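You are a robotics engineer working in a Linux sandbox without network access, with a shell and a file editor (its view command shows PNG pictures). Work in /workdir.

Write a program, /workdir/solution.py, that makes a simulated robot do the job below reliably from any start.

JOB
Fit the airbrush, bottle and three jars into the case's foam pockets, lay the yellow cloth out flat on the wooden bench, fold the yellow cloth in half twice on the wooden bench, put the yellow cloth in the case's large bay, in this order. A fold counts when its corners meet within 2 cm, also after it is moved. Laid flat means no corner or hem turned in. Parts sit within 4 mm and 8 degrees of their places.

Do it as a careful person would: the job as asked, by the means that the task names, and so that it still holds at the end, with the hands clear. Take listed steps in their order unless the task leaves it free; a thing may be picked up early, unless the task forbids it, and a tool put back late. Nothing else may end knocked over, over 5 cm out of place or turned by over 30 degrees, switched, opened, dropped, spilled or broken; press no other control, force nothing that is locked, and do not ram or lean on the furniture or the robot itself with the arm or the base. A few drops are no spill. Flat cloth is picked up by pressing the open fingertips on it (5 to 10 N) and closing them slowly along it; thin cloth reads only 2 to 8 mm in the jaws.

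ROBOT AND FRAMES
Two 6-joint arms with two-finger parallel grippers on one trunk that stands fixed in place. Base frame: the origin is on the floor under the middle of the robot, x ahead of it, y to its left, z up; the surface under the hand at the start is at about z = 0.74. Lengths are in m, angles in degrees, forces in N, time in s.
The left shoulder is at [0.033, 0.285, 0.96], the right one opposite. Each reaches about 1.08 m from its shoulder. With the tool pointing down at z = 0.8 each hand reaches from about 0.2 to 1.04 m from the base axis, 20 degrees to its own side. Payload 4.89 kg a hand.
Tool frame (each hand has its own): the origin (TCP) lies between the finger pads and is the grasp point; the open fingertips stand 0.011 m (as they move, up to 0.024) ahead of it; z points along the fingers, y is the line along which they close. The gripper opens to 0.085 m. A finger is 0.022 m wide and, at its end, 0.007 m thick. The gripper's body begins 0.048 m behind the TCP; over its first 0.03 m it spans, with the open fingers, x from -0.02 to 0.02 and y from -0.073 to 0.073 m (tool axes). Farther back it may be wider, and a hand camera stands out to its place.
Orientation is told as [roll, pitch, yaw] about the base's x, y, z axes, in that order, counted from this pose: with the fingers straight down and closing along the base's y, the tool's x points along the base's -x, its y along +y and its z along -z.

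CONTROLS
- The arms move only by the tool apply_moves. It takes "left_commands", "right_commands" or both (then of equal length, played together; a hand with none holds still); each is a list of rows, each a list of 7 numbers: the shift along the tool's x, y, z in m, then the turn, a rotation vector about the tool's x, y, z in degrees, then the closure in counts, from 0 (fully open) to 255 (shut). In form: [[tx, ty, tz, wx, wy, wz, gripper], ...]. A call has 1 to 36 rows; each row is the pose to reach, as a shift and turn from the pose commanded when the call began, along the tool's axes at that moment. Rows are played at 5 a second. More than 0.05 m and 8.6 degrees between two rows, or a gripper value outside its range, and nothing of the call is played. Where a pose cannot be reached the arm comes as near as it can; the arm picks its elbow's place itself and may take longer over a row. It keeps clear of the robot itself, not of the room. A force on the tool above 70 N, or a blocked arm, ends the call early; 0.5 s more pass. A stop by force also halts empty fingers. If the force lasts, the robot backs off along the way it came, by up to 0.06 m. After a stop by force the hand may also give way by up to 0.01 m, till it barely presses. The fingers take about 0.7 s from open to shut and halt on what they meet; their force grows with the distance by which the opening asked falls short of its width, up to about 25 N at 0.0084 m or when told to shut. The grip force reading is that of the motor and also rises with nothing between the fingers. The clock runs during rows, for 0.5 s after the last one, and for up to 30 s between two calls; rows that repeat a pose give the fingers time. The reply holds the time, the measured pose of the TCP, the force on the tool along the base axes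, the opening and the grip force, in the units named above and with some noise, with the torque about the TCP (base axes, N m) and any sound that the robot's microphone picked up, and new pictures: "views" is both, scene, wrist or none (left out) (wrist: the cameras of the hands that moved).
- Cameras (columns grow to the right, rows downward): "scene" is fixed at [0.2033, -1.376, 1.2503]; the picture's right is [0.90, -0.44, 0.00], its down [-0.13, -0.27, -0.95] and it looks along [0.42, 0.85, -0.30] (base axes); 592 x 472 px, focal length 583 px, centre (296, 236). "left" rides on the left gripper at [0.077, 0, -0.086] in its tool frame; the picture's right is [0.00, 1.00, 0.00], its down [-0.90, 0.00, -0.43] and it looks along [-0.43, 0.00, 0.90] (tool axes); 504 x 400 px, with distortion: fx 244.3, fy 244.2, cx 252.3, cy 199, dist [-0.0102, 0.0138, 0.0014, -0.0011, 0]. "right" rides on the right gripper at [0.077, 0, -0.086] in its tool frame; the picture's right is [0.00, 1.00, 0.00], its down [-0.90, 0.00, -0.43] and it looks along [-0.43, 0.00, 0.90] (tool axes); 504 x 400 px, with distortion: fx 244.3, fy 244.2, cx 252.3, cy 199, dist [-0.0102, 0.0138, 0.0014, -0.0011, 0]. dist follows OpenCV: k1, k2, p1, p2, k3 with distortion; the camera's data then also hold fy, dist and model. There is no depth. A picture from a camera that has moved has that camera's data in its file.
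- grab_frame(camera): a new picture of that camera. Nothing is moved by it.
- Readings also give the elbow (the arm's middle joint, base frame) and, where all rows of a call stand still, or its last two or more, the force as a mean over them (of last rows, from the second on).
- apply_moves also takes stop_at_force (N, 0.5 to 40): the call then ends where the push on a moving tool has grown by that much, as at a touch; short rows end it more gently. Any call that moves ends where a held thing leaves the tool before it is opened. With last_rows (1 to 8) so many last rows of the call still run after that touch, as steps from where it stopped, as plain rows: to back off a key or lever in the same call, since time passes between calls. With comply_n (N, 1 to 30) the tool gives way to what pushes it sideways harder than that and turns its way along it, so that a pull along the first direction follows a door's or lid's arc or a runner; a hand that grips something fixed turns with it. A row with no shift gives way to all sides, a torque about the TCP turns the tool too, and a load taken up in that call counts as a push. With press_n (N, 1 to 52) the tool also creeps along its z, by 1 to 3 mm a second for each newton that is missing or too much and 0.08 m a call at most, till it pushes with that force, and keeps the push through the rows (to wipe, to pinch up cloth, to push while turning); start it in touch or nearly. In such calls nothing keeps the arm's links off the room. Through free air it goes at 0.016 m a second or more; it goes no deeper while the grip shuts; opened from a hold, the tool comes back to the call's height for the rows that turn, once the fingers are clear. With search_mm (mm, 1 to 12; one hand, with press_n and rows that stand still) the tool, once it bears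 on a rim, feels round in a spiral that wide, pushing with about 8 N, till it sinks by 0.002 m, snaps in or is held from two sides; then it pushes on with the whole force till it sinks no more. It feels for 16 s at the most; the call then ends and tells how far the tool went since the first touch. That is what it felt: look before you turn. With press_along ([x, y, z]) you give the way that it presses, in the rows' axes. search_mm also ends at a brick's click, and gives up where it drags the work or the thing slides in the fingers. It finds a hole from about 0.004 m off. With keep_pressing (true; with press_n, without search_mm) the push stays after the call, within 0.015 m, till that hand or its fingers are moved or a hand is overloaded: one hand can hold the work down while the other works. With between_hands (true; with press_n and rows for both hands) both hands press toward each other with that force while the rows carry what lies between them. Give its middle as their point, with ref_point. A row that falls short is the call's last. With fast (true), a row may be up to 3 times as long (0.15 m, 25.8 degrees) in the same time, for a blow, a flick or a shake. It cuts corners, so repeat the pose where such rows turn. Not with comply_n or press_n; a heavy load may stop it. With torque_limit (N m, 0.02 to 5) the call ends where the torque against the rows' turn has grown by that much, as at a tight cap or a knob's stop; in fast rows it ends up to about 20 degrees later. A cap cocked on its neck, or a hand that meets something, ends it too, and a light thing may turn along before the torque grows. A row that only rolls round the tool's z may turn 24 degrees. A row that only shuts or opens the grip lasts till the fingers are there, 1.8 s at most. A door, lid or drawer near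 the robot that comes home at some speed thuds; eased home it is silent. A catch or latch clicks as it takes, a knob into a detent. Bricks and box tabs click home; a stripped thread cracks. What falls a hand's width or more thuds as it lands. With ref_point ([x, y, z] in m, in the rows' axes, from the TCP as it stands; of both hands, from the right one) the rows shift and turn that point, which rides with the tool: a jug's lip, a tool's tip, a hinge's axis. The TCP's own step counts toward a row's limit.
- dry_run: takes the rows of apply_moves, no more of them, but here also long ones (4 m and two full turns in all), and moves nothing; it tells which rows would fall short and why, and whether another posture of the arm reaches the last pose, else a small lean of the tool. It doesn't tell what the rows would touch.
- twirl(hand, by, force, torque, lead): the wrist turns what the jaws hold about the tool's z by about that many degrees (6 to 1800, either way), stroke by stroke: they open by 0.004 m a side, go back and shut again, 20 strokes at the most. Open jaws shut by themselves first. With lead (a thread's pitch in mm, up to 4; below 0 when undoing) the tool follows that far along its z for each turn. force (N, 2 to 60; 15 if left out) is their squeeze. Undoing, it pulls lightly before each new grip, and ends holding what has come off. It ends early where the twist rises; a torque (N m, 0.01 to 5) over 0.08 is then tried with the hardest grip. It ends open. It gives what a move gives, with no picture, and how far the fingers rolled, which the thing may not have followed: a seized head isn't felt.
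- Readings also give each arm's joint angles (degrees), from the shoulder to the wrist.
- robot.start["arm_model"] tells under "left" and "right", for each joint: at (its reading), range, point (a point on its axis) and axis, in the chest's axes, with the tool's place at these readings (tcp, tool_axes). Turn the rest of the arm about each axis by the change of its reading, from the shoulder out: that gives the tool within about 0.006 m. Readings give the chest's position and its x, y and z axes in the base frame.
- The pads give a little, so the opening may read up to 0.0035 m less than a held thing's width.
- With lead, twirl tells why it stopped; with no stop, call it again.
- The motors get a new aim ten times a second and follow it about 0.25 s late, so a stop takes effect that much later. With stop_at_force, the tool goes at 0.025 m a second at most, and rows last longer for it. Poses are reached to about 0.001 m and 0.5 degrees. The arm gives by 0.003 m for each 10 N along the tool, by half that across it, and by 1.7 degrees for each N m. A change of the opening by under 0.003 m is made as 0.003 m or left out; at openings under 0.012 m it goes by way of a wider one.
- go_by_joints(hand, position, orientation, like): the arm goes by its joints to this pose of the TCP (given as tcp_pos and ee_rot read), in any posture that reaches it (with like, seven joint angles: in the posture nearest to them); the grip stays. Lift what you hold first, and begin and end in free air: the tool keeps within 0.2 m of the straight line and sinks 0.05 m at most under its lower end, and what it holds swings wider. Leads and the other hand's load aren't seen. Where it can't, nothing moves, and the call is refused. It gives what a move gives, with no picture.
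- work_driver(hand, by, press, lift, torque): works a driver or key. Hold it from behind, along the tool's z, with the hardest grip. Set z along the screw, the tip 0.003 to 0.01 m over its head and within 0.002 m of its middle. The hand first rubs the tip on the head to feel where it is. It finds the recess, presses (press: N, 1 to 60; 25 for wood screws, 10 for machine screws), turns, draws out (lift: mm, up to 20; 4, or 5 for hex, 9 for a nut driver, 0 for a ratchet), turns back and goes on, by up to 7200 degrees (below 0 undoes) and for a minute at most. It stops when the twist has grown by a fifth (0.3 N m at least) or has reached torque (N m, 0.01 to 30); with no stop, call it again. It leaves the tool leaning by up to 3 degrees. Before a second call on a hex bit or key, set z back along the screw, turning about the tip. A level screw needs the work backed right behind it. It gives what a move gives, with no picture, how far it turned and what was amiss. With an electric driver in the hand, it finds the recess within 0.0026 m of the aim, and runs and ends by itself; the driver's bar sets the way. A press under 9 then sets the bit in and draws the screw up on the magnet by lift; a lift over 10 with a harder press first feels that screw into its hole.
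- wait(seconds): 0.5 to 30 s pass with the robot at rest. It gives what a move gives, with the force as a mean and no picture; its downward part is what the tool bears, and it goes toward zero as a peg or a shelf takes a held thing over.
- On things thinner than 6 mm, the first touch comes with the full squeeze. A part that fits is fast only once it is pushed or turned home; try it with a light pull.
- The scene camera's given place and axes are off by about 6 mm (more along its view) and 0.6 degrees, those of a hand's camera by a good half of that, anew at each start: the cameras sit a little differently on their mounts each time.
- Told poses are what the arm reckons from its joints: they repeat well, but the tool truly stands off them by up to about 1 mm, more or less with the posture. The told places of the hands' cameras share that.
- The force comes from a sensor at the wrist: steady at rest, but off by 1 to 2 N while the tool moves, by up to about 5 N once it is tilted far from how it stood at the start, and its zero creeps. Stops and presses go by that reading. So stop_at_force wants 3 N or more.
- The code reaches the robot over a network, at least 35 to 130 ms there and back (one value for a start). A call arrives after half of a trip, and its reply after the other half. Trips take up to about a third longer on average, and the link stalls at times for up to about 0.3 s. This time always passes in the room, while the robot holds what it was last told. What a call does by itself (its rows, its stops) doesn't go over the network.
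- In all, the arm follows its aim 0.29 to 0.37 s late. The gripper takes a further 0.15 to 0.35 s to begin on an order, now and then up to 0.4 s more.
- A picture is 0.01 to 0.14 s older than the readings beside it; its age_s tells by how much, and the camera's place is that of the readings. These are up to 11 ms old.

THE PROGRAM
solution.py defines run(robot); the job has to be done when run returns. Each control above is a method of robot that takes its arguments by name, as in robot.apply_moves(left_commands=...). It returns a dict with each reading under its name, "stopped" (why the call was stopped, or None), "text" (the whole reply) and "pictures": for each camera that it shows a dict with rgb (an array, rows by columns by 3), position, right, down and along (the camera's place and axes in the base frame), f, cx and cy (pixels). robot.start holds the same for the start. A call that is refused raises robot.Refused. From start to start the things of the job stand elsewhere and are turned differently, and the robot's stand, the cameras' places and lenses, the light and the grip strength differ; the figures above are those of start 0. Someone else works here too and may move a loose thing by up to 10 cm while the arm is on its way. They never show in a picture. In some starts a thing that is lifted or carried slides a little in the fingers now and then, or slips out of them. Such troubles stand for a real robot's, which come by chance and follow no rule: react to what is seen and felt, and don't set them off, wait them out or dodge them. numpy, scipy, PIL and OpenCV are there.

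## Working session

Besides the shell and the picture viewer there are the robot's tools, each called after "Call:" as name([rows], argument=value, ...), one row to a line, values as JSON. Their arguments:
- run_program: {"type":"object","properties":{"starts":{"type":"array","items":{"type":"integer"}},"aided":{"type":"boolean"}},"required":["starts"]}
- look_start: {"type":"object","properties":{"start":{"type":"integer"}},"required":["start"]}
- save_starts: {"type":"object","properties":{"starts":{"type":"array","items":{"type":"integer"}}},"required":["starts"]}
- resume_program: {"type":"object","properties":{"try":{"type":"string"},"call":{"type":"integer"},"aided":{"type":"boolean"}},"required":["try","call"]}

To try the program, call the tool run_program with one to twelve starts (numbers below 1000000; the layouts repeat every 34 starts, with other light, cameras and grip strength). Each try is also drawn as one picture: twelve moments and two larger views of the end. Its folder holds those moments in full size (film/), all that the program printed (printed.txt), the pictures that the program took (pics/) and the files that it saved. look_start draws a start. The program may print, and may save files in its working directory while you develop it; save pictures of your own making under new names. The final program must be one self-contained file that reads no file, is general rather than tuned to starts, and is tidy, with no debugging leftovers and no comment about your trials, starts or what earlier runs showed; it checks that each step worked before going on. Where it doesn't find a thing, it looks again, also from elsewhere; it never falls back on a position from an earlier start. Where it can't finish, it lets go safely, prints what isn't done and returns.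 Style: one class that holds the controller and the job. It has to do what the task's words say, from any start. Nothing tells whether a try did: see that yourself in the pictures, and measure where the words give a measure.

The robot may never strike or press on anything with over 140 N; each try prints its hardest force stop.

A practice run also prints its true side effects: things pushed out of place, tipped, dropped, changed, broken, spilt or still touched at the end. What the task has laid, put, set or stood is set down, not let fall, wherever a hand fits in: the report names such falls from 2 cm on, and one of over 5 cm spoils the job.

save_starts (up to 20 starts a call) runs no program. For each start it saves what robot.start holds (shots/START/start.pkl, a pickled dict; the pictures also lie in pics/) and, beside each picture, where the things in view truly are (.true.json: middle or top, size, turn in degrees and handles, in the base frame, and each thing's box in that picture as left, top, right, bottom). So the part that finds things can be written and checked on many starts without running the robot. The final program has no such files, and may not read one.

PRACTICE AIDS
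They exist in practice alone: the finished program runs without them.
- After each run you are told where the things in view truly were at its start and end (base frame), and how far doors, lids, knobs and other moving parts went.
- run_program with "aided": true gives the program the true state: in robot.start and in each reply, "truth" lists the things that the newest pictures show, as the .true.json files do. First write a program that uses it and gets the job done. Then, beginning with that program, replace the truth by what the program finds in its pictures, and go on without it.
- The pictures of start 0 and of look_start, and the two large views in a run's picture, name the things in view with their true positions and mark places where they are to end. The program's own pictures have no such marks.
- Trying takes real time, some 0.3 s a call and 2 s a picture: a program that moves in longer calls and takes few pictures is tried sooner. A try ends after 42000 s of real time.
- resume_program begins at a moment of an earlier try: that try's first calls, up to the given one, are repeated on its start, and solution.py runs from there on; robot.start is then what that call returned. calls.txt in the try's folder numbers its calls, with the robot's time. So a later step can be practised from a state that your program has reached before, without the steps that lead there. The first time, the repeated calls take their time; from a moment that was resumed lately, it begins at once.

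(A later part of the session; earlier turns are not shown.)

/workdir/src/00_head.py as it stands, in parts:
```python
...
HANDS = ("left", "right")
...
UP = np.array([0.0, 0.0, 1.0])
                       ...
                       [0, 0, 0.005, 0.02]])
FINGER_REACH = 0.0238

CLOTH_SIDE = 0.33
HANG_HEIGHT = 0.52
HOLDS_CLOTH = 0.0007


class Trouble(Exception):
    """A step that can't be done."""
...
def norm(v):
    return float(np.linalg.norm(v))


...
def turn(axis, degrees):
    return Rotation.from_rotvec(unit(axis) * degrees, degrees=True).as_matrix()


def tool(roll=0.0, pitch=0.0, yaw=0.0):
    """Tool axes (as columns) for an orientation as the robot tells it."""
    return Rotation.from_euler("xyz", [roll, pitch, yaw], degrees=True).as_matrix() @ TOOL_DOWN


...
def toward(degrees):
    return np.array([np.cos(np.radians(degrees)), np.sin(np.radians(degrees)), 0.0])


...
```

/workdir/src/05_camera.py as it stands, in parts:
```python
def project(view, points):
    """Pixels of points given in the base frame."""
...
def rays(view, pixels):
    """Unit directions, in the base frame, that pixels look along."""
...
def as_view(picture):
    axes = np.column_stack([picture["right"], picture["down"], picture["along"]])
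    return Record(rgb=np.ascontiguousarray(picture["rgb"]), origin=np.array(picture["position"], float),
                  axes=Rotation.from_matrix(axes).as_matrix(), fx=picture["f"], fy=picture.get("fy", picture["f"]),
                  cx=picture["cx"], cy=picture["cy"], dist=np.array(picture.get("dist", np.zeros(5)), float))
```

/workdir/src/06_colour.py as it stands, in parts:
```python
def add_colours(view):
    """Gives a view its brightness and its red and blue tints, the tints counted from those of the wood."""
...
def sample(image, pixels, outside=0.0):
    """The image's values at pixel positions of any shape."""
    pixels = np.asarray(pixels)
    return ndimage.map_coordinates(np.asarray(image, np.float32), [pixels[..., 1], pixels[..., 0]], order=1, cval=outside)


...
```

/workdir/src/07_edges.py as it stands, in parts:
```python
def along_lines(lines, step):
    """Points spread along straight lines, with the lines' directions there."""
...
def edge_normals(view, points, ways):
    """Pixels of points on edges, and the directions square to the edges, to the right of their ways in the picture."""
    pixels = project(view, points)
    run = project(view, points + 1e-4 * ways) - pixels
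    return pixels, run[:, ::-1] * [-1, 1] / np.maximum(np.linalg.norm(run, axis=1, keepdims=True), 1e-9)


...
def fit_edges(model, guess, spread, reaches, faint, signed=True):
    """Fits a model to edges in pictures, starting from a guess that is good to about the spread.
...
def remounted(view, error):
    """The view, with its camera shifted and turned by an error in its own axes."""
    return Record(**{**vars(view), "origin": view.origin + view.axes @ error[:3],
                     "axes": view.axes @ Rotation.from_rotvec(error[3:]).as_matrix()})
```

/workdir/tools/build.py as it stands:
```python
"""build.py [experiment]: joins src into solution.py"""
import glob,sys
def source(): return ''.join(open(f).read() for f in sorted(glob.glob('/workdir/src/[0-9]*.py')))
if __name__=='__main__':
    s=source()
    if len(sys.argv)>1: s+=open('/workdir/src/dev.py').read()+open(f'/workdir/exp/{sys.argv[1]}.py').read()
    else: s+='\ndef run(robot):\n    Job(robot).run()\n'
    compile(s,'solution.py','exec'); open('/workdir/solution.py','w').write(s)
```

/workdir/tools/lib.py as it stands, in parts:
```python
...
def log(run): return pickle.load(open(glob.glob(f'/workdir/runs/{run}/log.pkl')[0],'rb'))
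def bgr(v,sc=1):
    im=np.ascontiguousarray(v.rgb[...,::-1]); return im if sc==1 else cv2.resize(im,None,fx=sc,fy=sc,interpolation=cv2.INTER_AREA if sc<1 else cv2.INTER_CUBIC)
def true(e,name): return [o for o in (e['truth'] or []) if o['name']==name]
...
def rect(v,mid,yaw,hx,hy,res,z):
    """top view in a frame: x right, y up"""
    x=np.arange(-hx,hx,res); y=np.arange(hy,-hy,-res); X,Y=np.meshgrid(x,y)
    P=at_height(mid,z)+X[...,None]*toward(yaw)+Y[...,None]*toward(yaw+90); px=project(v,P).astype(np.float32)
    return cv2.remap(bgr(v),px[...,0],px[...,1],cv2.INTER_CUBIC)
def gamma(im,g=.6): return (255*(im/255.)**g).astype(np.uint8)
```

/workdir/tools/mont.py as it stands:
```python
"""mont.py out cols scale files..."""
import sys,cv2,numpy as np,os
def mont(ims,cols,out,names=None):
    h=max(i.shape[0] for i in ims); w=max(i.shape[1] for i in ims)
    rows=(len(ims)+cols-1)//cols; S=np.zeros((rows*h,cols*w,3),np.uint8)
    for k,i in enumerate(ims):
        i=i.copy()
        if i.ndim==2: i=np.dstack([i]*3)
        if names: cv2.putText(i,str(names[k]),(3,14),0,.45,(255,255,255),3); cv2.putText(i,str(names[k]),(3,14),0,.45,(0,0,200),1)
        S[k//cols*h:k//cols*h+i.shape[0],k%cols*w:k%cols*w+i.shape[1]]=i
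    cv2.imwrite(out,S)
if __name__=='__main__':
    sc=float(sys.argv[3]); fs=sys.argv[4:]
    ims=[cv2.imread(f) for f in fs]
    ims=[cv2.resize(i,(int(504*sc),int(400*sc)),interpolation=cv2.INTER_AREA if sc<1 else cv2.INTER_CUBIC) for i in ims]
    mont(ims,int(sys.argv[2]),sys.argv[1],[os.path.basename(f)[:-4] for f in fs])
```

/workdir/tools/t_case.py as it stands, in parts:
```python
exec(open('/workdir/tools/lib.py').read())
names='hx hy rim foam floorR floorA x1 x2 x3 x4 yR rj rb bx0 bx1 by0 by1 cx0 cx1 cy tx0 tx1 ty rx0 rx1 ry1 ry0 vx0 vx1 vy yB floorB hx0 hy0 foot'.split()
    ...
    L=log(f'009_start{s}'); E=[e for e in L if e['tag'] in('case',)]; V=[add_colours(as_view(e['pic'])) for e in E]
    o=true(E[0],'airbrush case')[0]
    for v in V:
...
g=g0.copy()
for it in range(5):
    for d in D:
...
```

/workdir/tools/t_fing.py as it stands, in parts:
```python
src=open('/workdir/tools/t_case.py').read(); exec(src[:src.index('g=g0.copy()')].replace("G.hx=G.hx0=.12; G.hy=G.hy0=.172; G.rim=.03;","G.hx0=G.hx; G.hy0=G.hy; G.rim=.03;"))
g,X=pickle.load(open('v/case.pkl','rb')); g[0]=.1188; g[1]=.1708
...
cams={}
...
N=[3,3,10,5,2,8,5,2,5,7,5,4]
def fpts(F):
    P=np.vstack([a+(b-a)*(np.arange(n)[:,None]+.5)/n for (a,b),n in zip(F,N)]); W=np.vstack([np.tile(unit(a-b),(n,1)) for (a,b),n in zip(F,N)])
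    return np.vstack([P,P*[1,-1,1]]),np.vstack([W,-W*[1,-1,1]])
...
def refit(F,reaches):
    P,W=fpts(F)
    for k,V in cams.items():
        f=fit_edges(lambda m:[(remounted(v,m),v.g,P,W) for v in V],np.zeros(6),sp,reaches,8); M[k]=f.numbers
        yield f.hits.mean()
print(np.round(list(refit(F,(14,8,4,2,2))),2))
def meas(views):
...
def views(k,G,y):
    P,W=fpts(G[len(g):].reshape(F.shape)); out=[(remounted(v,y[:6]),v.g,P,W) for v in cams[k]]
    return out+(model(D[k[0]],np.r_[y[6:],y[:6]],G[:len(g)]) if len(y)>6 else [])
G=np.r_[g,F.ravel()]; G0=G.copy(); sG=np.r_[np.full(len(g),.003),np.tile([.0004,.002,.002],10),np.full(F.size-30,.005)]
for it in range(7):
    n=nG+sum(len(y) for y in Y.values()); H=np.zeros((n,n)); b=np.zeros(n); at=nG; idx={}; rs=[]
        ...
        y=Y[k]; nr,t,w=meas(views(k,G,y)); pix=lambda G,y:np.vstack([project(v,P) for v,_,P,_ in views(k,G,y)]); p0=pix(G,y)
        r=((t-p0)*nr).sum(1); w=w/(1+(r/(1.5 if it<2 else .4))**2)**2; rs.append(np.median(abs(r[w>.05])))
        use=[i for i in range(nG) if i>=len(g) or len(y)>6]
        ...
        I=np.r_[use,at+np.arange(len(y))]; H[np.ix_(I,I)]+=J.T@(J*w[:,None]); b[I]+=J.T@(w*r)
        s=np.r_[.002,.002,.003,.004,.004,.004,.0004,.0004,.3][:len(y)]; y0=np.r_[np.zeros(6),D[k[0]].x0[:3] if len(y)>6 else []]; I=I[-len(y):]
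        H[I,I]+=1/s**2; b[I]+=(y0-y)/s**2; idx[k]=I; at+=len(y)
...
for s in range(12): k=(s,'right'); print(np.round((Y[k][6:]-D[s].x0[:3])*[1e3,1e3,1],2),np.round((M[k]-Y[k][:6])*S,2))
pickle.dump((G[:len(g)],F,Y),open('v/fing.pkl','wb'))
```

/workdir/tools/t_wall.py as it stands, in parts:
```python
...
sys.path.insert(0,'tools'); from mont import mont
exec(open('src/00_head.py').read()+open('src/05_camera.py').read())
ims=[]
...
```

View /workdir/v/a.png

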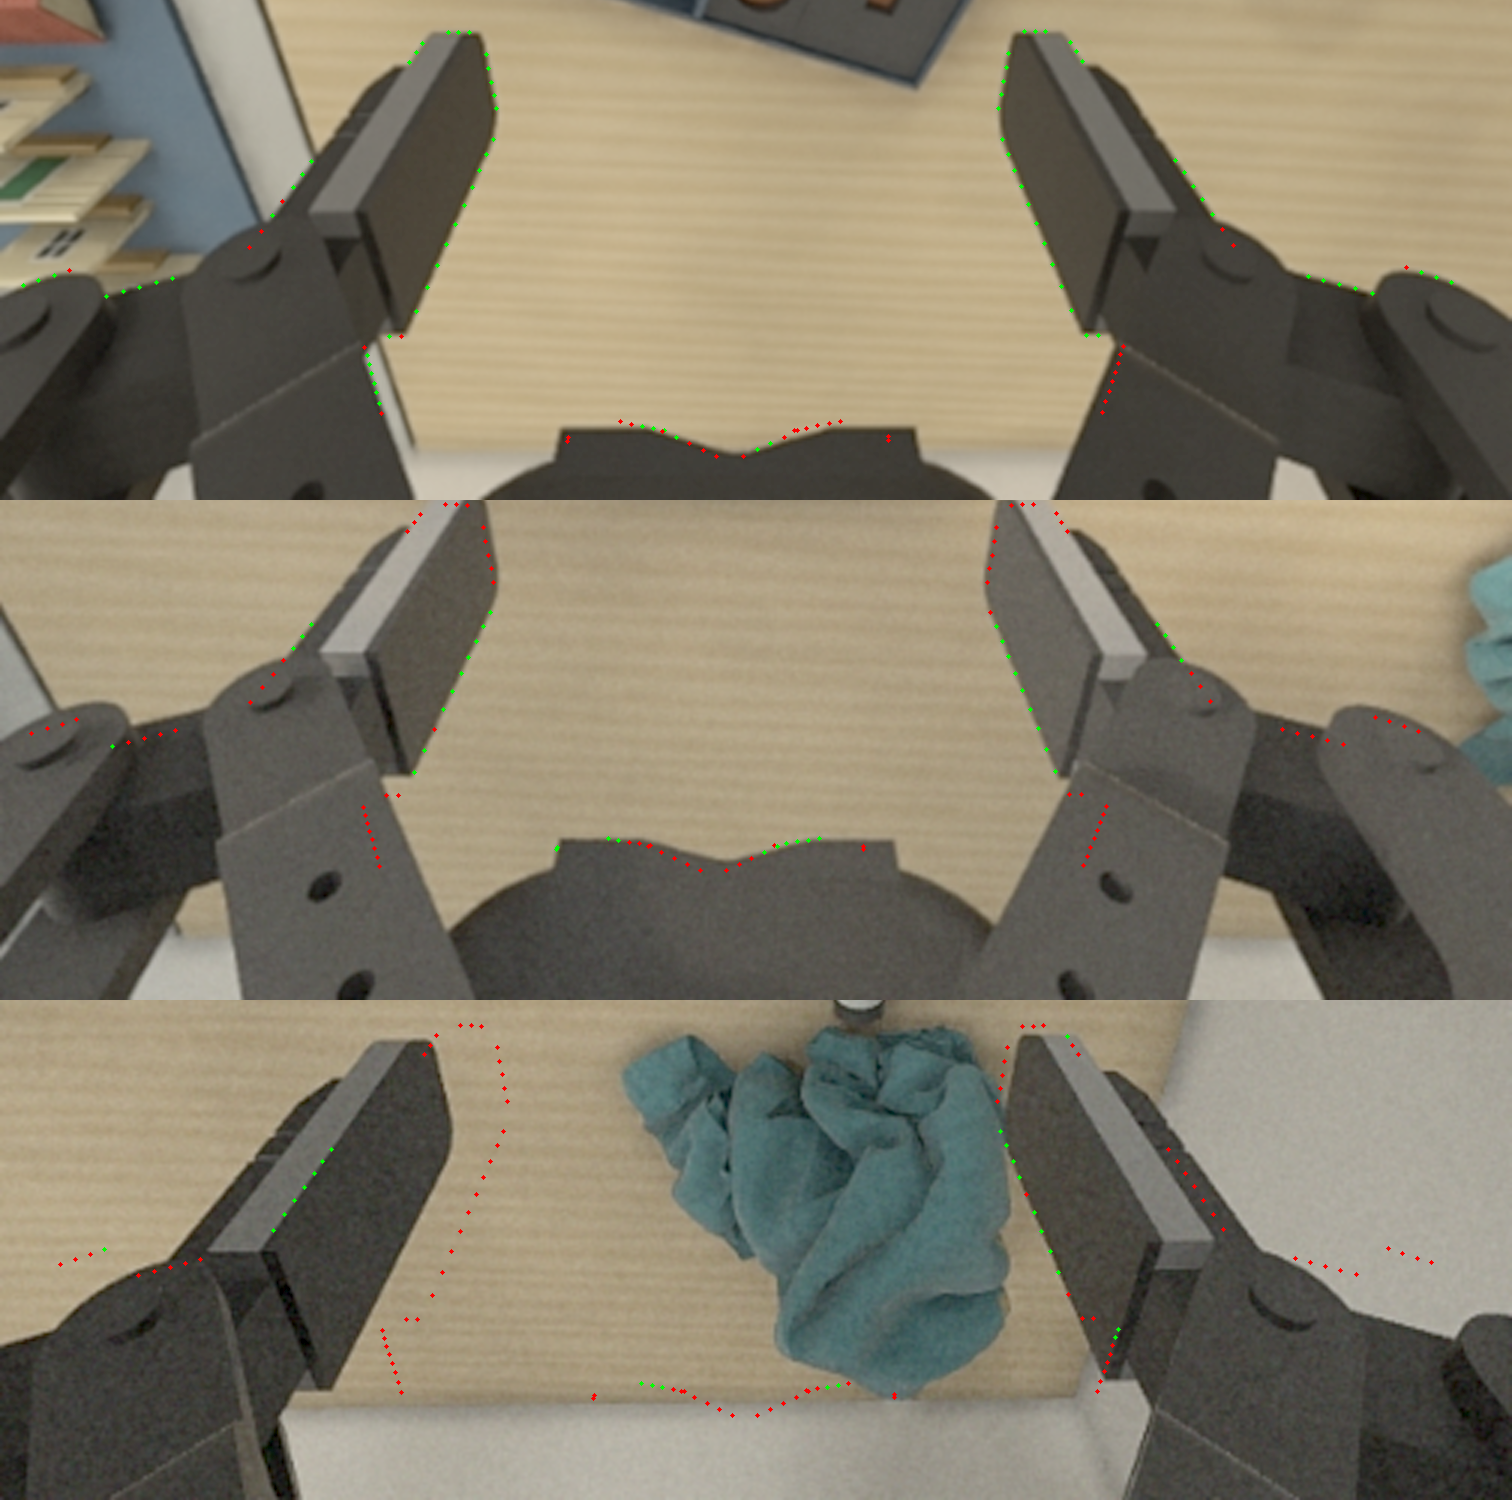

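```bash
cd /workdir && python3 - <<'E'
s=open('tools/t_fing.py').read()
a=s.index('seg=['); b=s.index('def fpts')
s=s[:a]+'''seg=[((470,93),(440,94),0,.009),((408,385),(495,192),0,-.011),((496,170),(482,102),1,-.04265),((378,393),(402,393),0,-.011),((411,553),(368,425),0,.0195),((640,488),(565,490),2,-.048),((560,494),(556,515),0,.012),((725,512),(655,490),2,-.048),((342,182),(280,272),0,.008),((190,338),(110,355),0,.008)]
v=remounted(cams[0,'right'][0],X[0][3:]); F=[]
for a,b,i,x in seg:
    d=rays(v,(np.array([a,b])+[0,640]+.5)/3-.5); F.append((v.origin+d*((x-v.origin[i])/d[:,i])[:,None])[::-1])
F=np.array(F); print(np.round(F*1e3,1).reshape(-1,6))
N=[3,10,5,2,8,5,2,4,6,5]
'''+s[b:]
s=s.replace("        f=fit_edges(lambda m:[(remounted(v,m),v.g,P,W) for v in V],np.zeros(6),sp,reaches,8); M[k]=f.numbers","""        T=np.mgrid[-.009:.0091:.001,-.009:.0091:.001,-.015:.0151:.0015].reshape(3,-1).T; _,nr=edge_normals(V[0],P,W); px=project(V[0],P-(T@V[0].axes.T)[:,None])
        l=np.mean([np.log(cv2.GaussianBlur(v.g,(0,0),1.5)+10) for v in V],0); sc=np.nan_to_num(np.clip(sample(l,px+2.5*nr,np.nan)-sample(l,px-2.5*nr,np.nan),-.2,.6)).sum(1); m0=np.r_[T[sc.argmax()],0,0,0]
        f=fit_edges(lambda m:[(remounted(v,m),v.g,P,W) for v in V],m0,[.003,.003,.005,.004,.004,.004],reaches,8); M[k]=f.numbers""")
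s=s.replace("(14,8,4,2,2)","(5,3,2,2)").replace("np.tile([.0004,.002,.002],10),np.full(F.size-30,.005)","np.tile([.0005,.001,.001],8),np.full(F.size-24,.004)").replace("np.r_[.002,.002,.003,.004,.004,.004,","np.r_[.0025,.0025,.004,.004,.004,.004,")
open('tools/t_fing.py','w').write(s)
E
time python3 tools/t_fing.py | tail -n +7
```

```text
 [-11.  -42.   10.2 -11.  -42.  -24. ]
 [  5.4 -42.6  13.4  -9.2 -42.6  13.5]
 [-11.  -42.3 -25.  -11.  -45.4 -25. ]
 [ 19.5 -28.6 -47.8  19.5 -21.3 -56.6]
 [ 10.8 -13.6 -48.   11.   -7.2 -48. ]
 [ 12.  -13.6 -50.5  12.  -13.7 -49. ]
 [ 10.8  -5.9 -48.    7.5  -0.  -48. ]
 [  8.  -53.7 -22.8   8.  -54.1  -7.9]
 [  8.  -65.2 -33.1   8.  -58.2 -31.3]]
[0.66 0.66 0.62 0.68 0.61 0.7  0.69 0.76 0.62 0.68 0.47 0.65 0.66 0.67
 0.66 0.72 0.63 0.72 0.72 0.7  0.68 0.63 0.7  0.69 0.61 0.61 0.55 0.77
 0.59 0.47 0.41 0.52 0.5  0.59 0.57 0.69 0.4  0.56 0.72 0.71 0.64 0.7
 0.83 0.64 0.49 0.74 0.66 0.67]
0 0.32 0.475
1 0.183 0.429
2 0.137 0.336
3 0.127 0.291
4 0.123 0.196
5 0.119 0.178
6 0.117 0.171
{'hx': 118.8, 'hy': 171.1, 'rim': 30.2, 'foam': 24.6, 'floorR': 13.9, 'floorA': 13.8, 'x1': -87.2, 'x2': -31.7, 'x3': 23.8, 'x4': 83.3, 'yR': -66.2, 'rj': 16.3, 'rb': 19.8, 'bx0': -81.2, 'bx1': 71.3, 'by0': -138.0, 'by1': -121.2, 'cx0': -52.4, 'cx1': -32.8, 'cy': -96.0, 'tx0': -18.6, 'tx1': -7.0, 'ty': -111.5, 'rx0': 3.1, 'rx1': 30.7, 'ry1': -103.9, 'ry0': -155.3, 'vx0': -22.7, 'vx1': -3.0, 'vy': -163.3, 'yB': -68.1, 'floorB': 13.5, 'hx0': 115.4, 'hy0': 174.5, 'foot': 0.0}
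[[  8.92 -47.8   10.29   8.84 -43.13  10.28]
 [-10.94 -42.44  10.17 -10.9  -42.31 -23.95]
 [  5.37 -43.16  12.85  -9.16 -43.2   12.94]
 [-11.18 -42.34 -25.87 -11.16 -45.38 -25.88]
 [ 16.45 -29.33 -48.53  16.59 -21.93 -57.2 ]
 [ 10.72 -13.65 -48.46  10.83  -7.21 -48.53]
 [ 12.29 -14.26 -50.18  11.69 -14.   -48.93]
 [ 10.41  -6.13 -48.72  10.52  -0.66 -50.25]
 [  7.73 -54.95 -22.81   7.72 -54.92  -7.9 ]
 [  7.71 -65.06 -33.38   8.33 -58.23 -31.46]]
mounts [ 0.21  0.2   1.71 -0.02  0.12  0.  ] [1.59 2.04 4.23 0.17 0.19 0.18]
[0.84 0.83 0.82 0.88 0.82 0.88 0.77 0.86 0.86 0.87 0.54 0.84 0.78 0.82
 0.72 0.75 0.8  0.93 0.87 0.87 0.85 0.82 0.84 0.87 0.86 0.71 0.83 0.87
 0.82 0.66 0.48 0.78 0.74 0.92 0.83 0.87 0.54 0.83 0.8  0.89 0.77 0.84
 0.84 0.96 0.73 0.87 0.89 0.86]
[-0.27  1.45  0.47] [ 0.12 -0.15  0.05 -0.12 -0.15 -0.14]
[0.33 1.13 0.42] [ 0.15  0.27 -0.07  0.19 -0.13 -0.05]
[-0.17  1.72  0.13] [ 0.16  0.03 -0.01  0.01 -0.24 -0.28]
[ 0.96 -0.65  0.47] [ 0.07  0.34 -0.08  0.24 -0.06 -0.02]
[-0.48  0.43 -0.16] [ 0.05 -0.6   0.15 -0.42 -0.08 -0.08]
[ 1.48 -0.54 -0.02] [-0.31  0.14 -0.07  0.1   0.2   0.01]
[ 0.19  1.1  -0.18] [ 0.18 -0.17  0.04 -0.13 -0.23 -0.22]
[ 0.97 -1.14 -0.37] [-0.14  0.16  0.02  0.09  0.15  0.05]
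[ 0.1   0.59 -0.12] [ 0.15  0.41 -0.09  0.28 -0.15 -0.11]
[0.39 1.23 0.08] [ 0.27  0.    0.03 -0.03 -0.33 -0.28]
[ 0.58  0.25 -0.2 ] [-0.02  0.41 -0.12  0.28  0.01 -0.01]
[-0.41 -0.02 -0.32] [ 0.15 -0.49  0.16 -0.36 -0.1  -0.01]
real	1m58.260s
user	2m9.193s
sys	0m0.952s
```

```bash
cd /workdir && python3 - <<'E'
s=open('tools/t_fing.py').read()
s=s.replace("F=np.array(F); print(np.round(F*1e3,1).reshape(-1,6))","g,F,_=pickle.load(open('v/fing.pkl','rb')); F[...,2]-=.0018; F[2,:,2]=.011; F[2,:,1]=-.0427; F[1,:,1]=-.0425; g[[2,3,4,5,31]]+=.0016")
s=s.replace("G.rim=.03;\"","\"").replace("np.tile([.0005,.001,.001],8)","np.tile([.0005,.001,.001],2),np.tile([.0002,.0002,.001],2),np.tile([.001,.0003,.00005],2),np.tile([.0005,.001,.001],2)").replace("range(7)","range(5)").replace("1.5 if it<2","1. if it<1").replace("pickle.dump((G[:len(g)],F,Y),open('v/fing.pkl'","pickle.dump((G[:len(g)],F,Y),open('v/fing2.pkl'")
open('tools/t_fing.py','w').write(s)
E
time python3 tools/t_fing.py | tail -n +14
```

```text
4 0.113 0.214
{'hx': 119.3, 'hy': 171.3, 'rim': 31.8, 'foam': 24.3, 'floorR': 13.6, 'floorA': 13.3, 'x1': -87.7, 'x2': -31.9, 'x3': 23.9, 'x4': 83.8, 'yR': -65.7, 'rj': 16.4, 'rb': 19.9, 'bx0': -81.7, 'bx1': 71.8, 'by0': -138.0, 'by1': -121.2, 'cx0': -52.7, 'cx1': -33.1, 'cy': -95.8, 'tx0': -18.6, 'tx1': -7.0, 'ty': -111.4, 'rx0': 3.1, 'rx1': 30.8, 'ry1': -103.7, 'ry0': -155.5, 'vx0': -22.9, 'vx1': -3.0, 'vy': -163.5, 'yB': -67.7, 'floorB': 13.1, 'hx0': 115.4, 'hy0': 174.5, 'foot': 0.0}
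[[  9.17 -47.78   9.07   9.1  -43.11   9.03]
 [-10.93 -42.53   8.36 -10.92 -42.43 -25.75]
 [  5.37 -42.82  11.    -9.15 -42.86  11.  ]
 [-11.04 -42.33 -26.97 -11.02 -45.37 -26.99]
 [ 17.08 -29.06 -50.07  17.24 -21.66 -58.74]
 [ 10.9  -13.65 -49.63  11.01  -7.21 -49.69]
 [ 12.54 -14.62 -51.78  11.87 -14.63 -50.68]
 [ 10.63  -5.98 -49.96  10.93  -0.55 -51.57]
 [  7.69 -55.15 -24.62   7.73 -55.1   -9.7 ]
 [  7.92 -65.26 -34.61   8.44 -58.44 -32.63]]
mounts [ 0.2   0.53  0.56 -0.01  0.12 -0.01] [1.58 2.04 4.24 0.16 0.18 0.18]
[0.86 0.89 0.86 0.88 0.86 0.94 0.82 0.88 0.89 0.9  0.56 0.88 0.8  0.86
 0.76 0.77 0.83 0.93 0.87 0.85 0.84 0.87 0.9  0.88 0.89 0.84 0.86 0.93
 0.77 0.65 0.47 0.85 0.69 0.86 0.85 0.82 0.54 0.81 0.79 0.87 0.87 0.85
 0.84 0.94 0.71 0.91 0.83 0.9 ]
[-0.23  1.48  0.45] [ 0.13 -0.12  0.04 -0.09 -0.13 -0.08]
[0.26 0.98 0.44] [ 0.13  0.26 -0.07  0.19 -0.12 -0.04]
[0.01 1.19 0.22] [ 0.05  0.    0.01 -0.01 -0.07 -0.07]
[ 0.88 -0.61  0.46] [ 0.06  0.24 -0.06  0.17 -0.04 -0.  ]
[-0.49  0.27 -0.15] [ 0.04 -0.57  0.14 -0.4  -0.05 -0.05]
[ 1.44 -0.56 -0.04] [-0.2   0.12 -0.04  0.08  0.13  0.01]
[ 0.28  0.72 -0.16] [ 0.08 -0.13  0.05 -0.11 -0.09 -0.06]
[ 0.9  -0.93 -0.42] [-0.1   0.22 -0.03  0.15  0.1   0.04]
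[ 0.08  0.38 -0.11] [ 0.13  0.4  -0.09  0.28 -0.13 -0.09]
[0.29 1.2  0.13] [ 0.23 -0.06  0.04 -0.05 -0.27 -0.2 ]
[ 0.63  0.32 -0.21] [-0.04  0.35 -0.09  0.23  0.02 -0.01]
[-0.44  0.17 -0.33] [ 0.13 -0.43  0.15 -0.32 -0.09  0.  ]
real	1m36.659s
user	1m44.059s
sys	0m1.043s
```

```bash
cd /workdir && python3 - <<'E'
s=open('src/00_head.py').read()
s=s.replace("FINGER_REACH = 0.0238\n",'''FINGER_REACH = 0.0238
# Straight pieces of the open gripper's outline as its own camera sees it: one half, tool axes, mm.
GRIPPER_EDGES = np.array([[9.1, -43.1, 9.0, 9.2, -47.8, 9.1], [-10.9, -42.4, -25.7, -10.9, -42.5, 8.4],
                          [-9.1, -42.9, 11.0, 5.4, -42.8, 11.0], [-11.0, -45.4, -27.0, -11.0, -42.3, -27.0],
                          [17.2, -21.7, -58.7, 17.1, -29.1, -50.1], [11.0, -7.2, -49.7, 10.9, -13.6, -49.6],
                          [10.9, -0.6, -51.6, 10.6, -6.0, -50.0], [7.7, -55.1, -9.7, 7.7, -55.1, -24.6],
                          [8.4, -58.4, -32.6, 7.9, -65.3, -34.6]]).reshape(-1, 2, 3) / 1000
''')
open('src/00_head.py','w').write(s)
open('src/07_edges.py','a').write('''def mount_error(views):
    """How far a hand's camera sits off its told place, from views (in tool axes) of the open gripper."""
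    points, ways = along_lines(GRIPPER_EDGES, 0.002)
    points, ways = np.vstack([points, points * [1, -1, 1]]), np.vstack([ways, ways * [-1, 1, -1]])
    greys = [cv2.GaussianBlur(view.rgb[..., 1].astype(np.float32), (0, 0), 0.6) for view in views]
    blurred = np.mean([np.log(cv2.GaussianBlur(grey, (0, 0), 1.5) + 10) for grey in greys], axis=0)
    shifts = np.mgrid[-0.01:0.0101:0.001, -0.01:0.0101:0.001, -0.018:0.0181:0.0015].reshape(3, -1).T
    pixels = project(views[0], points - (shifts @ views[0].axes.T)[:, None])
    across = 2.5 * edge_normals(views[0], points, ways)[1]
    rise = sample(blurred, pixels + across, np.nan) - sample(blurred, pixels - across, np.nan)
    best = shifts[np.nan_to_num(np.clip(rise, -0.2, 0.6)).sum(axis=1).argmax()]
    fit = fit_edges(lambda error: [(remounted(view, error), grey, points, ways) for view, grey in zip(views, greys)],
                    [*best, 0, 0, 0], [0.003, 0.003, 0.005, 0.001, 0.001, 0.001], (5, 3, 2, 2), faint=8)
    return fit.numbers, fit.hits.mean()


def in_tool_axes(view, pose):
    p, R = pose
    return Record(**{**vars(view), "origin": R.T @ (view.origin - p), "axes": R.T @ view.axes})


''')
open('tools/lib.py','a').write('''
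def rpose(r,h): return np.array(r[h+'_tcp_pos']),tool(*r[h+'_ee_rot'])
def mounts(s):
    f=f'/workdir/v/mount{s}.pkl'
    if not os.path.exists(f):
        st=pickle.load(open(f'/workdir/shots/{s}/start.pkl','rb')); M={'scene':np.zeros(6)}
        for h in HANDS:
            v=in_tool_axes(as_view(st['pictures'][h]),rpose(st,h)); V=[v]
            if s<12: V+=[Record(**{**vars(v),'rgb':e['pic']['rgb']}) for e in log(f'009_start{s}') if e['cam']==h and e['tag']=='survey']
            M[h],q=mount_error(V); M[h+'q']=q
        pickle.dump(M,open(f,'wb'))
    return pickle.load(open(f,'rb'))
def things(s): return json.load(open(f'/workdir/shots/{s}/pics/000_scene.true.json'))['things']
''')
E
python3 - <<'E'
exec(open('tools/lib.py').read())
_,_,Y=pickle.load(open('v/fing2.pkl','rb')); S=np.array([1e3]*3+[57.3]*3)
D=np.array([np.r_[(mounts(s)[h]-Y[s,h][:6])*S,mounts(s)[h+'q']] for s in range(24) for h in HANDS]); print(np.abs(D).max(0).round(2),D.std(0).round(2),np.sort(D[:,6])[:8].round(2))
ims=[]
for s,name,k in((0,'airbrush',0),(3,'airbrush',0),(0,'mixing jar',0),(8,'mixing jar',2),(0,'cleaner bottle',0),(3,'cleaner bottle',0)):
    e=[e for e in log(f'009_start{s}') if e['tag']=='over '+name][k]; o=[o for o in things(s) if o['name']==name][k]
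    v=remounted(as_view(e['pic']),mounts(s)['left']); hx=.08 if name=='airbrush' else .05; res=.0002 if name=='airbrush' else .000125
    im=gamma(rect(v,o['centre'],o['yaw']+(0 if name=='airbrush' else 90),hx,hx/2,res,o['centre'][2]),.7); print(o)
    for t in np.arange(-hx,hx,.01): cv2.line(im,(int((t+hx)/res),0),(int((t+hx)/res),12),(0,0,255))
    for t in np.arange(-.04,.04,.01): cv2.line(im,(0,int((t+hx/2)/res)),(12,int((t+hx/2)/res)),(0,0,255))
    ims.append(im)
mont(ims,2,'v/a.png')
E
```

```text
[0.83 0.87 0.68 0.59 0.55 0.4  0.96] [0.32 0.23 0.12 0.16 0.16 0.16 0.09] [0.56 0.6  0.6  0.63 0.64 0.65 0.65 0.69]
{'name': 'airbrush', 'centre': [0.517, 0.385, 0.755], 'size': [0.15, 0.064, 0.016], 'yaw': -85.0, 'tilt': 2, 'foot_top_z': [0.744, 0.767], 'box': [120, 208, 140, 223]}
{'name': 'airbrush', 'centre': [0.416, 0.382, 0.755], 'size': [0.15, 0.064, 0.016], 'yaw': -91.0, 'tilt': 2, 'foot_top_z': [0.744, 0.767], 'box': [114, 243, 134, 255]}
{'name': 'mixing jar', 'centre': [0.477, 0.232, 0.756], 'size': [0.032, 0.032, 0.046], 'yaw': -1.0, 'tilt': 90, 'foot_top_z': [0.737, 0.775], 'box': [121, 222, 135, 237]}Traceback (most recent call last):
  File "<stdin>", line 6, in <module>
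IndexError: list index out of range
```

View /workdir/v/a.png

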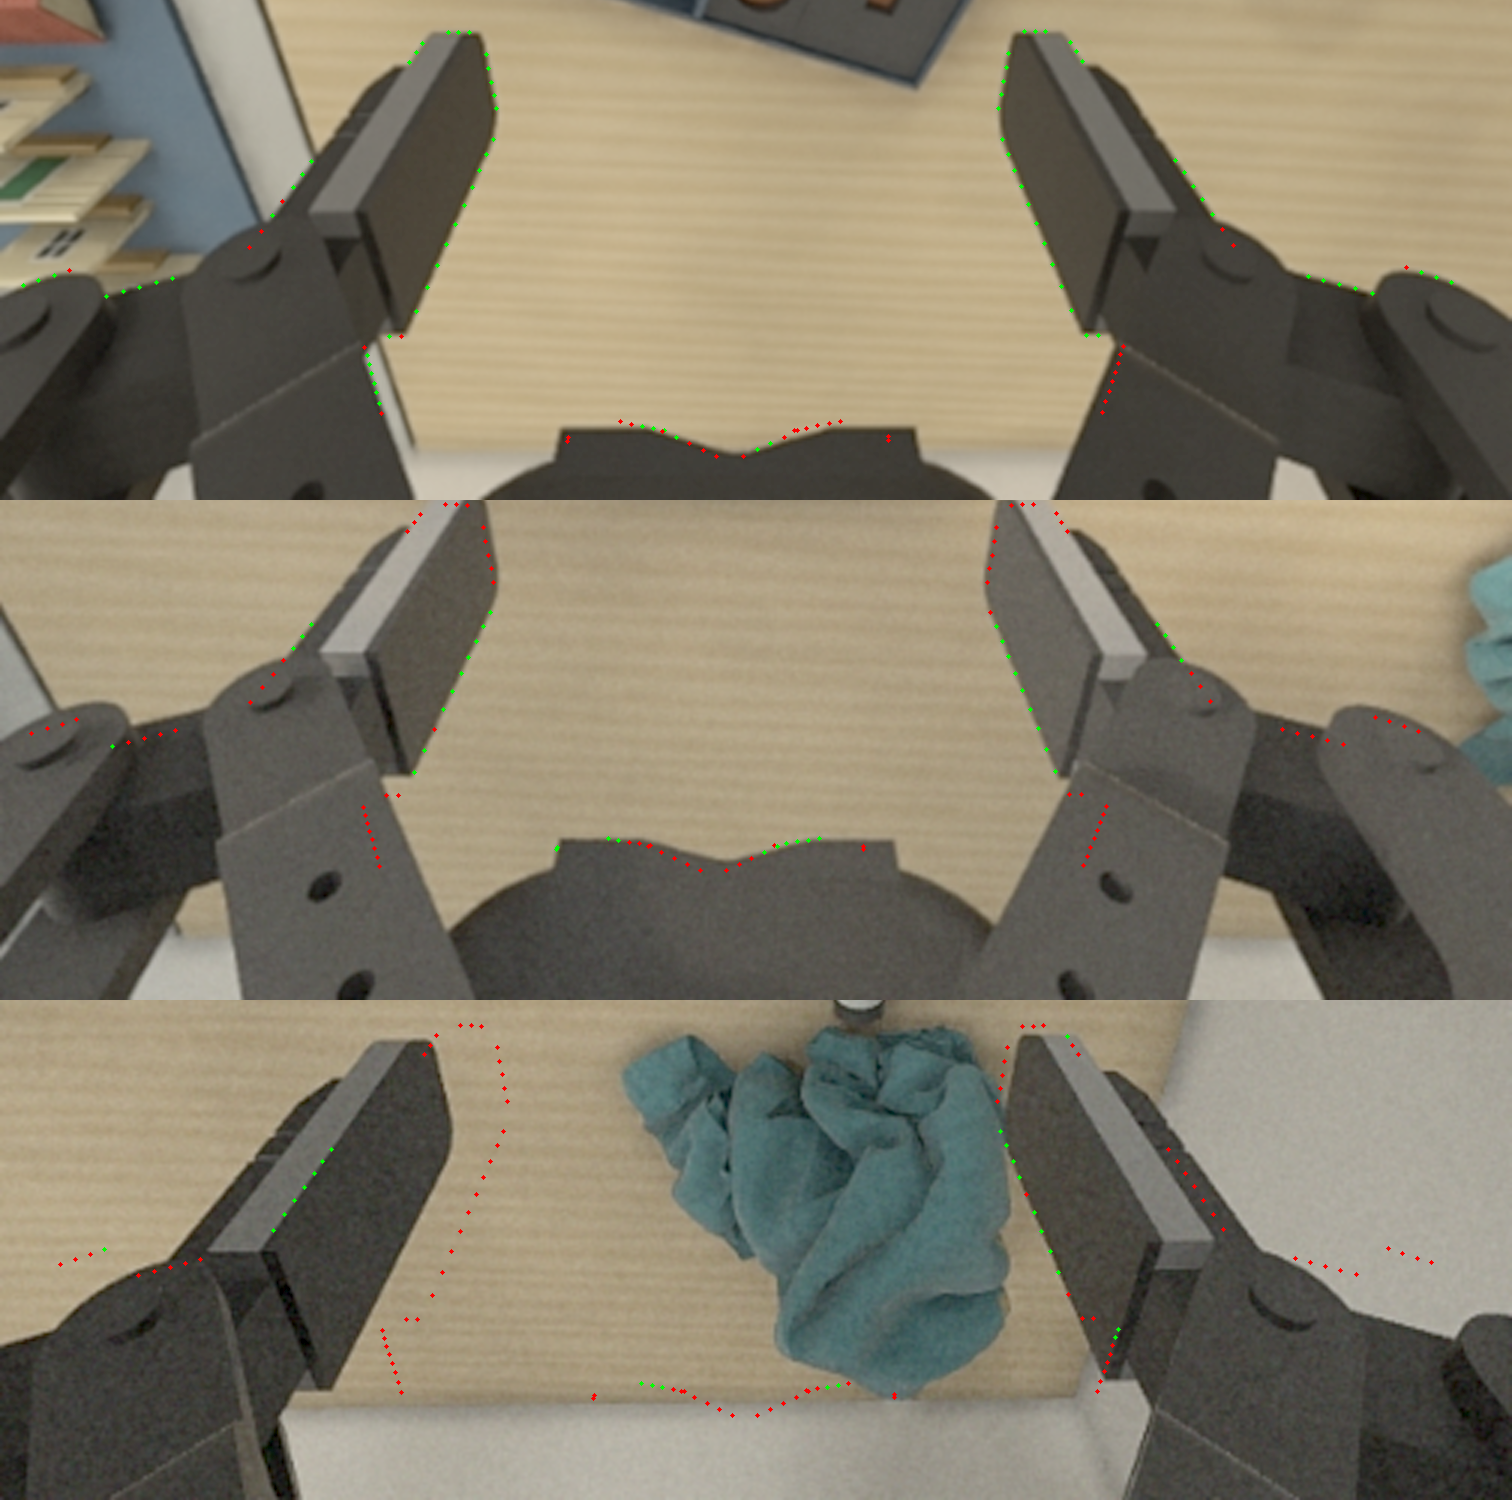

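```bash
cd /workdir && rm v/a.png; python3 - <<'E'
exec(open('tools/lib.py').read())
ims=[]
for s,name,k in((0,'airbrush',0),(3,'airbrush',0),(0,'mixing jar',0),(1,'mixing jar',0),(0,'cleaner bottle',0),(9,'cleaner bottle',0)):
    e=[e for e in log(f'009_start{s}') if e['tag']=='over '+name][k]; o=[o for o in things(s) if o['name']==name][k]
    v=remounted(as_view(e['pic']),mounts(s)['left']); hx=.08 if name=='airbrush' else .05; res=.0002 if name=='airbrush' else .000125
    im=gamma(rect(v,o['centre'],o['yaw']+(0 if name=='airbrush' else 90),hx,hx/2,res,o['centre'][2]),.7); print(o['centre'],o['yaw'],o['tilt'])
    for t in np.arange(-hx,hx,.01): cv2.line(im,(int((t+hx)/res),0),(int((t+hx)/res),12),(0,0,255))
    for t in np.arange(-.04,.04,.01): cv2.line(im,(0,int((t+hx/2)/res)),(12,int((t+hx/2)/res)),(0,0,255))
    ims.append(im)
mont(ims,2,'v/a.png')
E
```

```text
[0.517, 0.385, 0.755] -85.0 2
[0.416, 0.382, 0.755] -91.0 2
[0.477, 0.232, 0.756] -1.0 90
[0.46, 0.577, 0.756] 11.0 90
[0.706, 0.234, 0.759] -180.0 90
[0.472, 0.259, 0.759] 6.0 90
```

View /workdir/v/a.png

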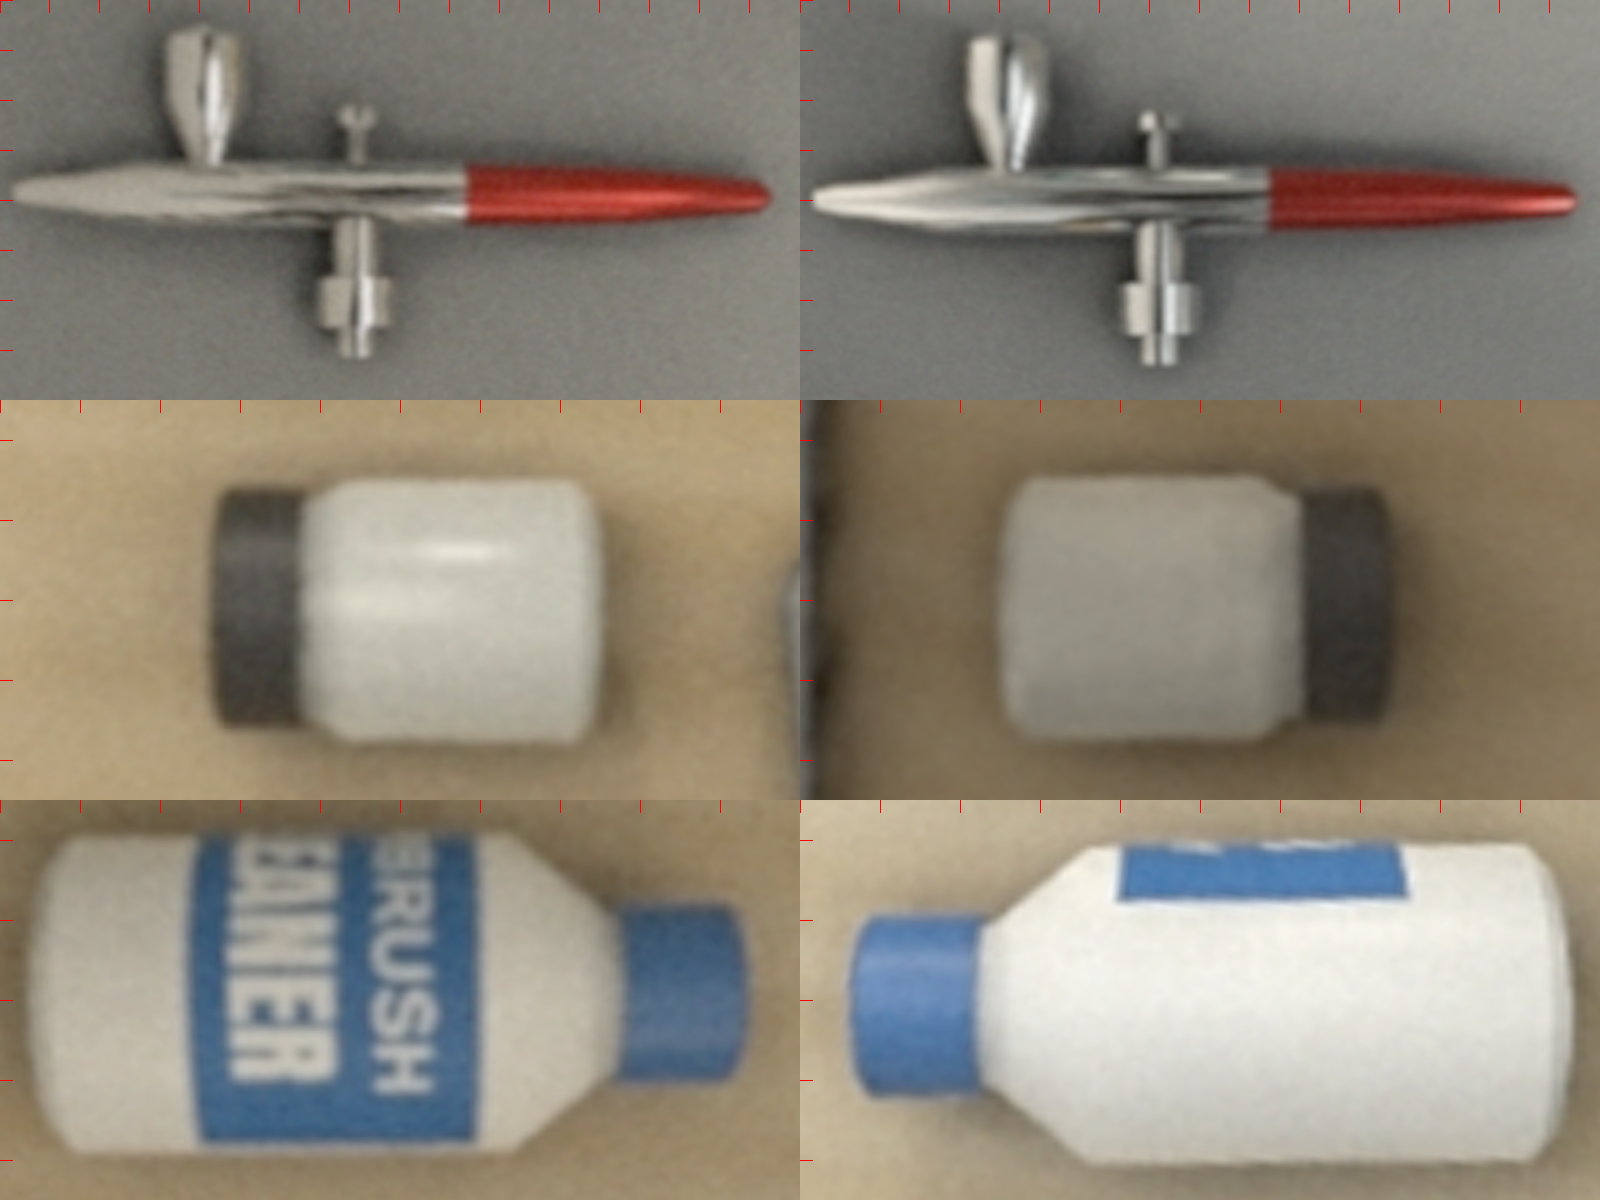

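```bash
cd /workdir && rm v/a.png; python3 - <<'E'
exec(open('tools/lib.py').read())
ims=[]
for s in range(12):
    L=log(f'009_start{s}'); W={'left':[],'right':[]}; C={'lid':[],'body':[],'board':[],'bottle':[],'red':[],'bay':[],'foam':[],'pocket':[]}
    for e in L:
        if e['cam']=='scene': continue
        v=add_colours(remounted(as_view(e['pic']),mounts(s)[e['cam']])); soft=cv2.GaussianBlur(v.rgb.astype(np.float32),(0,0),.8)+2
        W[e['cam']].append([np.log(soft[9,9,0]/soft[9,9,1])-v.red[9,9],np.log(soft[9,9,2]/soft[9,9,1])-v.blue[9,9],np.log(soft[9,9,1]/v.light[9,9])])
        get=lambda p:[float(sample(cv2.blur(i,(3,3)),project(v,[p]))[0]) for i in(v.red,v.blue,v.light)]
        for o in things(s):
            if 'centre' not in o: continue
            c=np.array(o['centre']); px=project(v,c)
            if not(20<px[0]<480 and 10<px[1]<215): continue
            if o['name']=='mixing jar' and norm(px-[252,107])<12: C['lid' if o['tilt']<45 else 'body'].append(get(c+(.023 if o['tilt']<45 else .016)*UP))
            if o['name']=='airbrush': C['red'].append(get(c+.035*toward(o['yaw']))); C['board'].append(get(c+.05*toward(o['yaw'])+.025*toward(o['yaw']+90)))
            if o['name']=='cleaner bottle' and o['tilt']<45 and norm(px-[252,107])<12: C['bottle'].append(get(c+.042*UP))
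            if o['name']=='airbrush case' and e['tag']!='shut':
                R=turn(UP,o['yaw']); C['bay'].append(get(c+R@[0,.02,-.01])); C['foam'].append(get(c+R@[.07,-.105,.01])); C['pocket'].append(get(c+R@[.017,-.13,0]))
    print(s,'W',np.median(W['left'],0).round(2),np.std(W['left'],0).round(2),np.std(W['right'],0).round(2),' '.join(f"{k}{np.median(x,0).round(2)}" for k,x in C.items() if x).replace('0.','.').replace('  ',' '))
    if s in(1,2,5): ims+=[bgr(as_view(e['pic']),.75) for e in L if e['tag']=='survey']
mont(ims,4,'v/a.png')
E
```

```text
0 W [ 0.17 -0.37  4.81] [0.   0.   0.07] [0.   0.01 0.05] lid[-.12 .26 .33] body[-.15 .26 1.49] board[-.15 .29 .84] red[1.12 .13 .36] bay[-.26 .43 .51] foam[-.13 .27 .34] pocket[ .5 -.54 .51]
1 W [ 0.2  -0.37  4.54] [0.   0.   0.14] [0.   0.   0.13] lid[-.14 .28 .32] body[-.15 .23 1.31] board[-.15 .28 .82] bottle[-.69 .75 .48] red[1.17 .09 .31] bay[-.37 .5  .53] foam[-.12 .25 .37] pocket[ .48 -.59 .69]
2 W [ 0.14 -0.31  4.86] [0.   0.01 0.11] [0.   0.01 0.07] lid[-.13 .28 .36] body[-.15 .25 1.18] board[-.15 .27 .71] red[1.2 .06 .2 ] bay[-.25 .41 .47] foam[-.12 .27 .37] pocket[ .49 -.49 .6 ]
3 W [ 0.15 -0.33  4.76] [0.   0.01 0.06] [0.01 0.01 0.13] lid[-.16 .28 .3 ] body[-.17 .27 1.18] board[-.15 .26 .95] red[1.2 .12 .22] bay[-.32 .45 .34] foam[-.14 .27 .32] pocket[ .49 -.57 .4 ]
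4 W [ 0.12 -0.29  4.73] [0.   0.   0.05] [0.   0.01 0.04] lid[-.13 .27 .32] body[-.15 .25 1.5 ] board[-.16 .29 .8 ] red[1.19 .1 .27] bay[-.3  .44 .44] foam[-.13 .27 .36] pocket[ .49 -.49 .59]
5 W [ 0.2  -0.35  4.73] [0.   0.   0.08] [0.   0.   0.07] lid[-.11 .26 .29] board[-.15 .28 .78] bottle[-.71 .72 .59] red[ 1.31 -.  .18] bay[-.29 .45 .5 ] foam[-.12 .28 .37] pocket[ .49 -.57 .46]
6 W [ 0.08 -0.27  4.77] [0.   0.   0.06] [0.   0.   0.07] lid[-.15 .28 .32] body[-.15 .25 1.46] board[-.16 .28 .83] bottle[-.74 .73 .6 ] red[1.2 .1 .24] bay[-.3  .45 .47] foam[-.14 .29 .36] pocket[ .49 -.54 .46]
7 W [ 0.11 -0.23  4.8 ] [0.   0.   0.11] [0.   0.   0.08] lid[-.15 .27 .33] body[-.15 .25 1.47] board[-.16 .28 .86] red[1.22 .11 .22] bay[-.31 .44 .51] foam[-.15 .29 .39] pocket[ .48 -.5  .51]
8 W [ 0.13 -0.27  4.66] [0.   0.   0.08] [0.   0.01 0.04] lid[-.14 .27 .34] body[-.16 .25 1.39] board[-.16 .28 .79] bottle[-.7  .73 .6 ] red[1.26 .02 .18] bay[-.32 .46 .41] foam[-.12 .26 .31] pocket[ .5 -.53 .53]
9 W [ 0.12 -0.27  4.85] [0.   0.01 0.08] [0.   0.01 0.02] lid[-.15 .28 .33] board[-.16 .29 .79] red[1.22 .08 .23] bay[-.31 .44 .43] foam[-.14 .27 .32] pocket[ .48 -.49 .52]
10 W [ 0.16 -0.32  4.75] [0.   0.01 0.08] [0.   0.01 0.03] lid[-.16 .26 .28] body[-.17 .25 1.27] board[-.17 .29 .77] bottle[-.72 .74 .54] red[1.24 .05 .2 ] bay[-.33 .46 .55] foam[-.12 .27 .41] pocket[ .49 -.51 .62]
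11 W [ 0.16 -0.27  4.75] [0.   0.   0.08] [0.   0.   0.06] lid[-.13 .28 .33] body[-.15 .24 1.54] board[-.15 .29 .95] bottle[-.64 .7  .62] red[1.05 .13 .48] bay[-.26 .4  .5 ] foam[-.14 .28 .3 ] pocket[ .49 -.52 .54]
```

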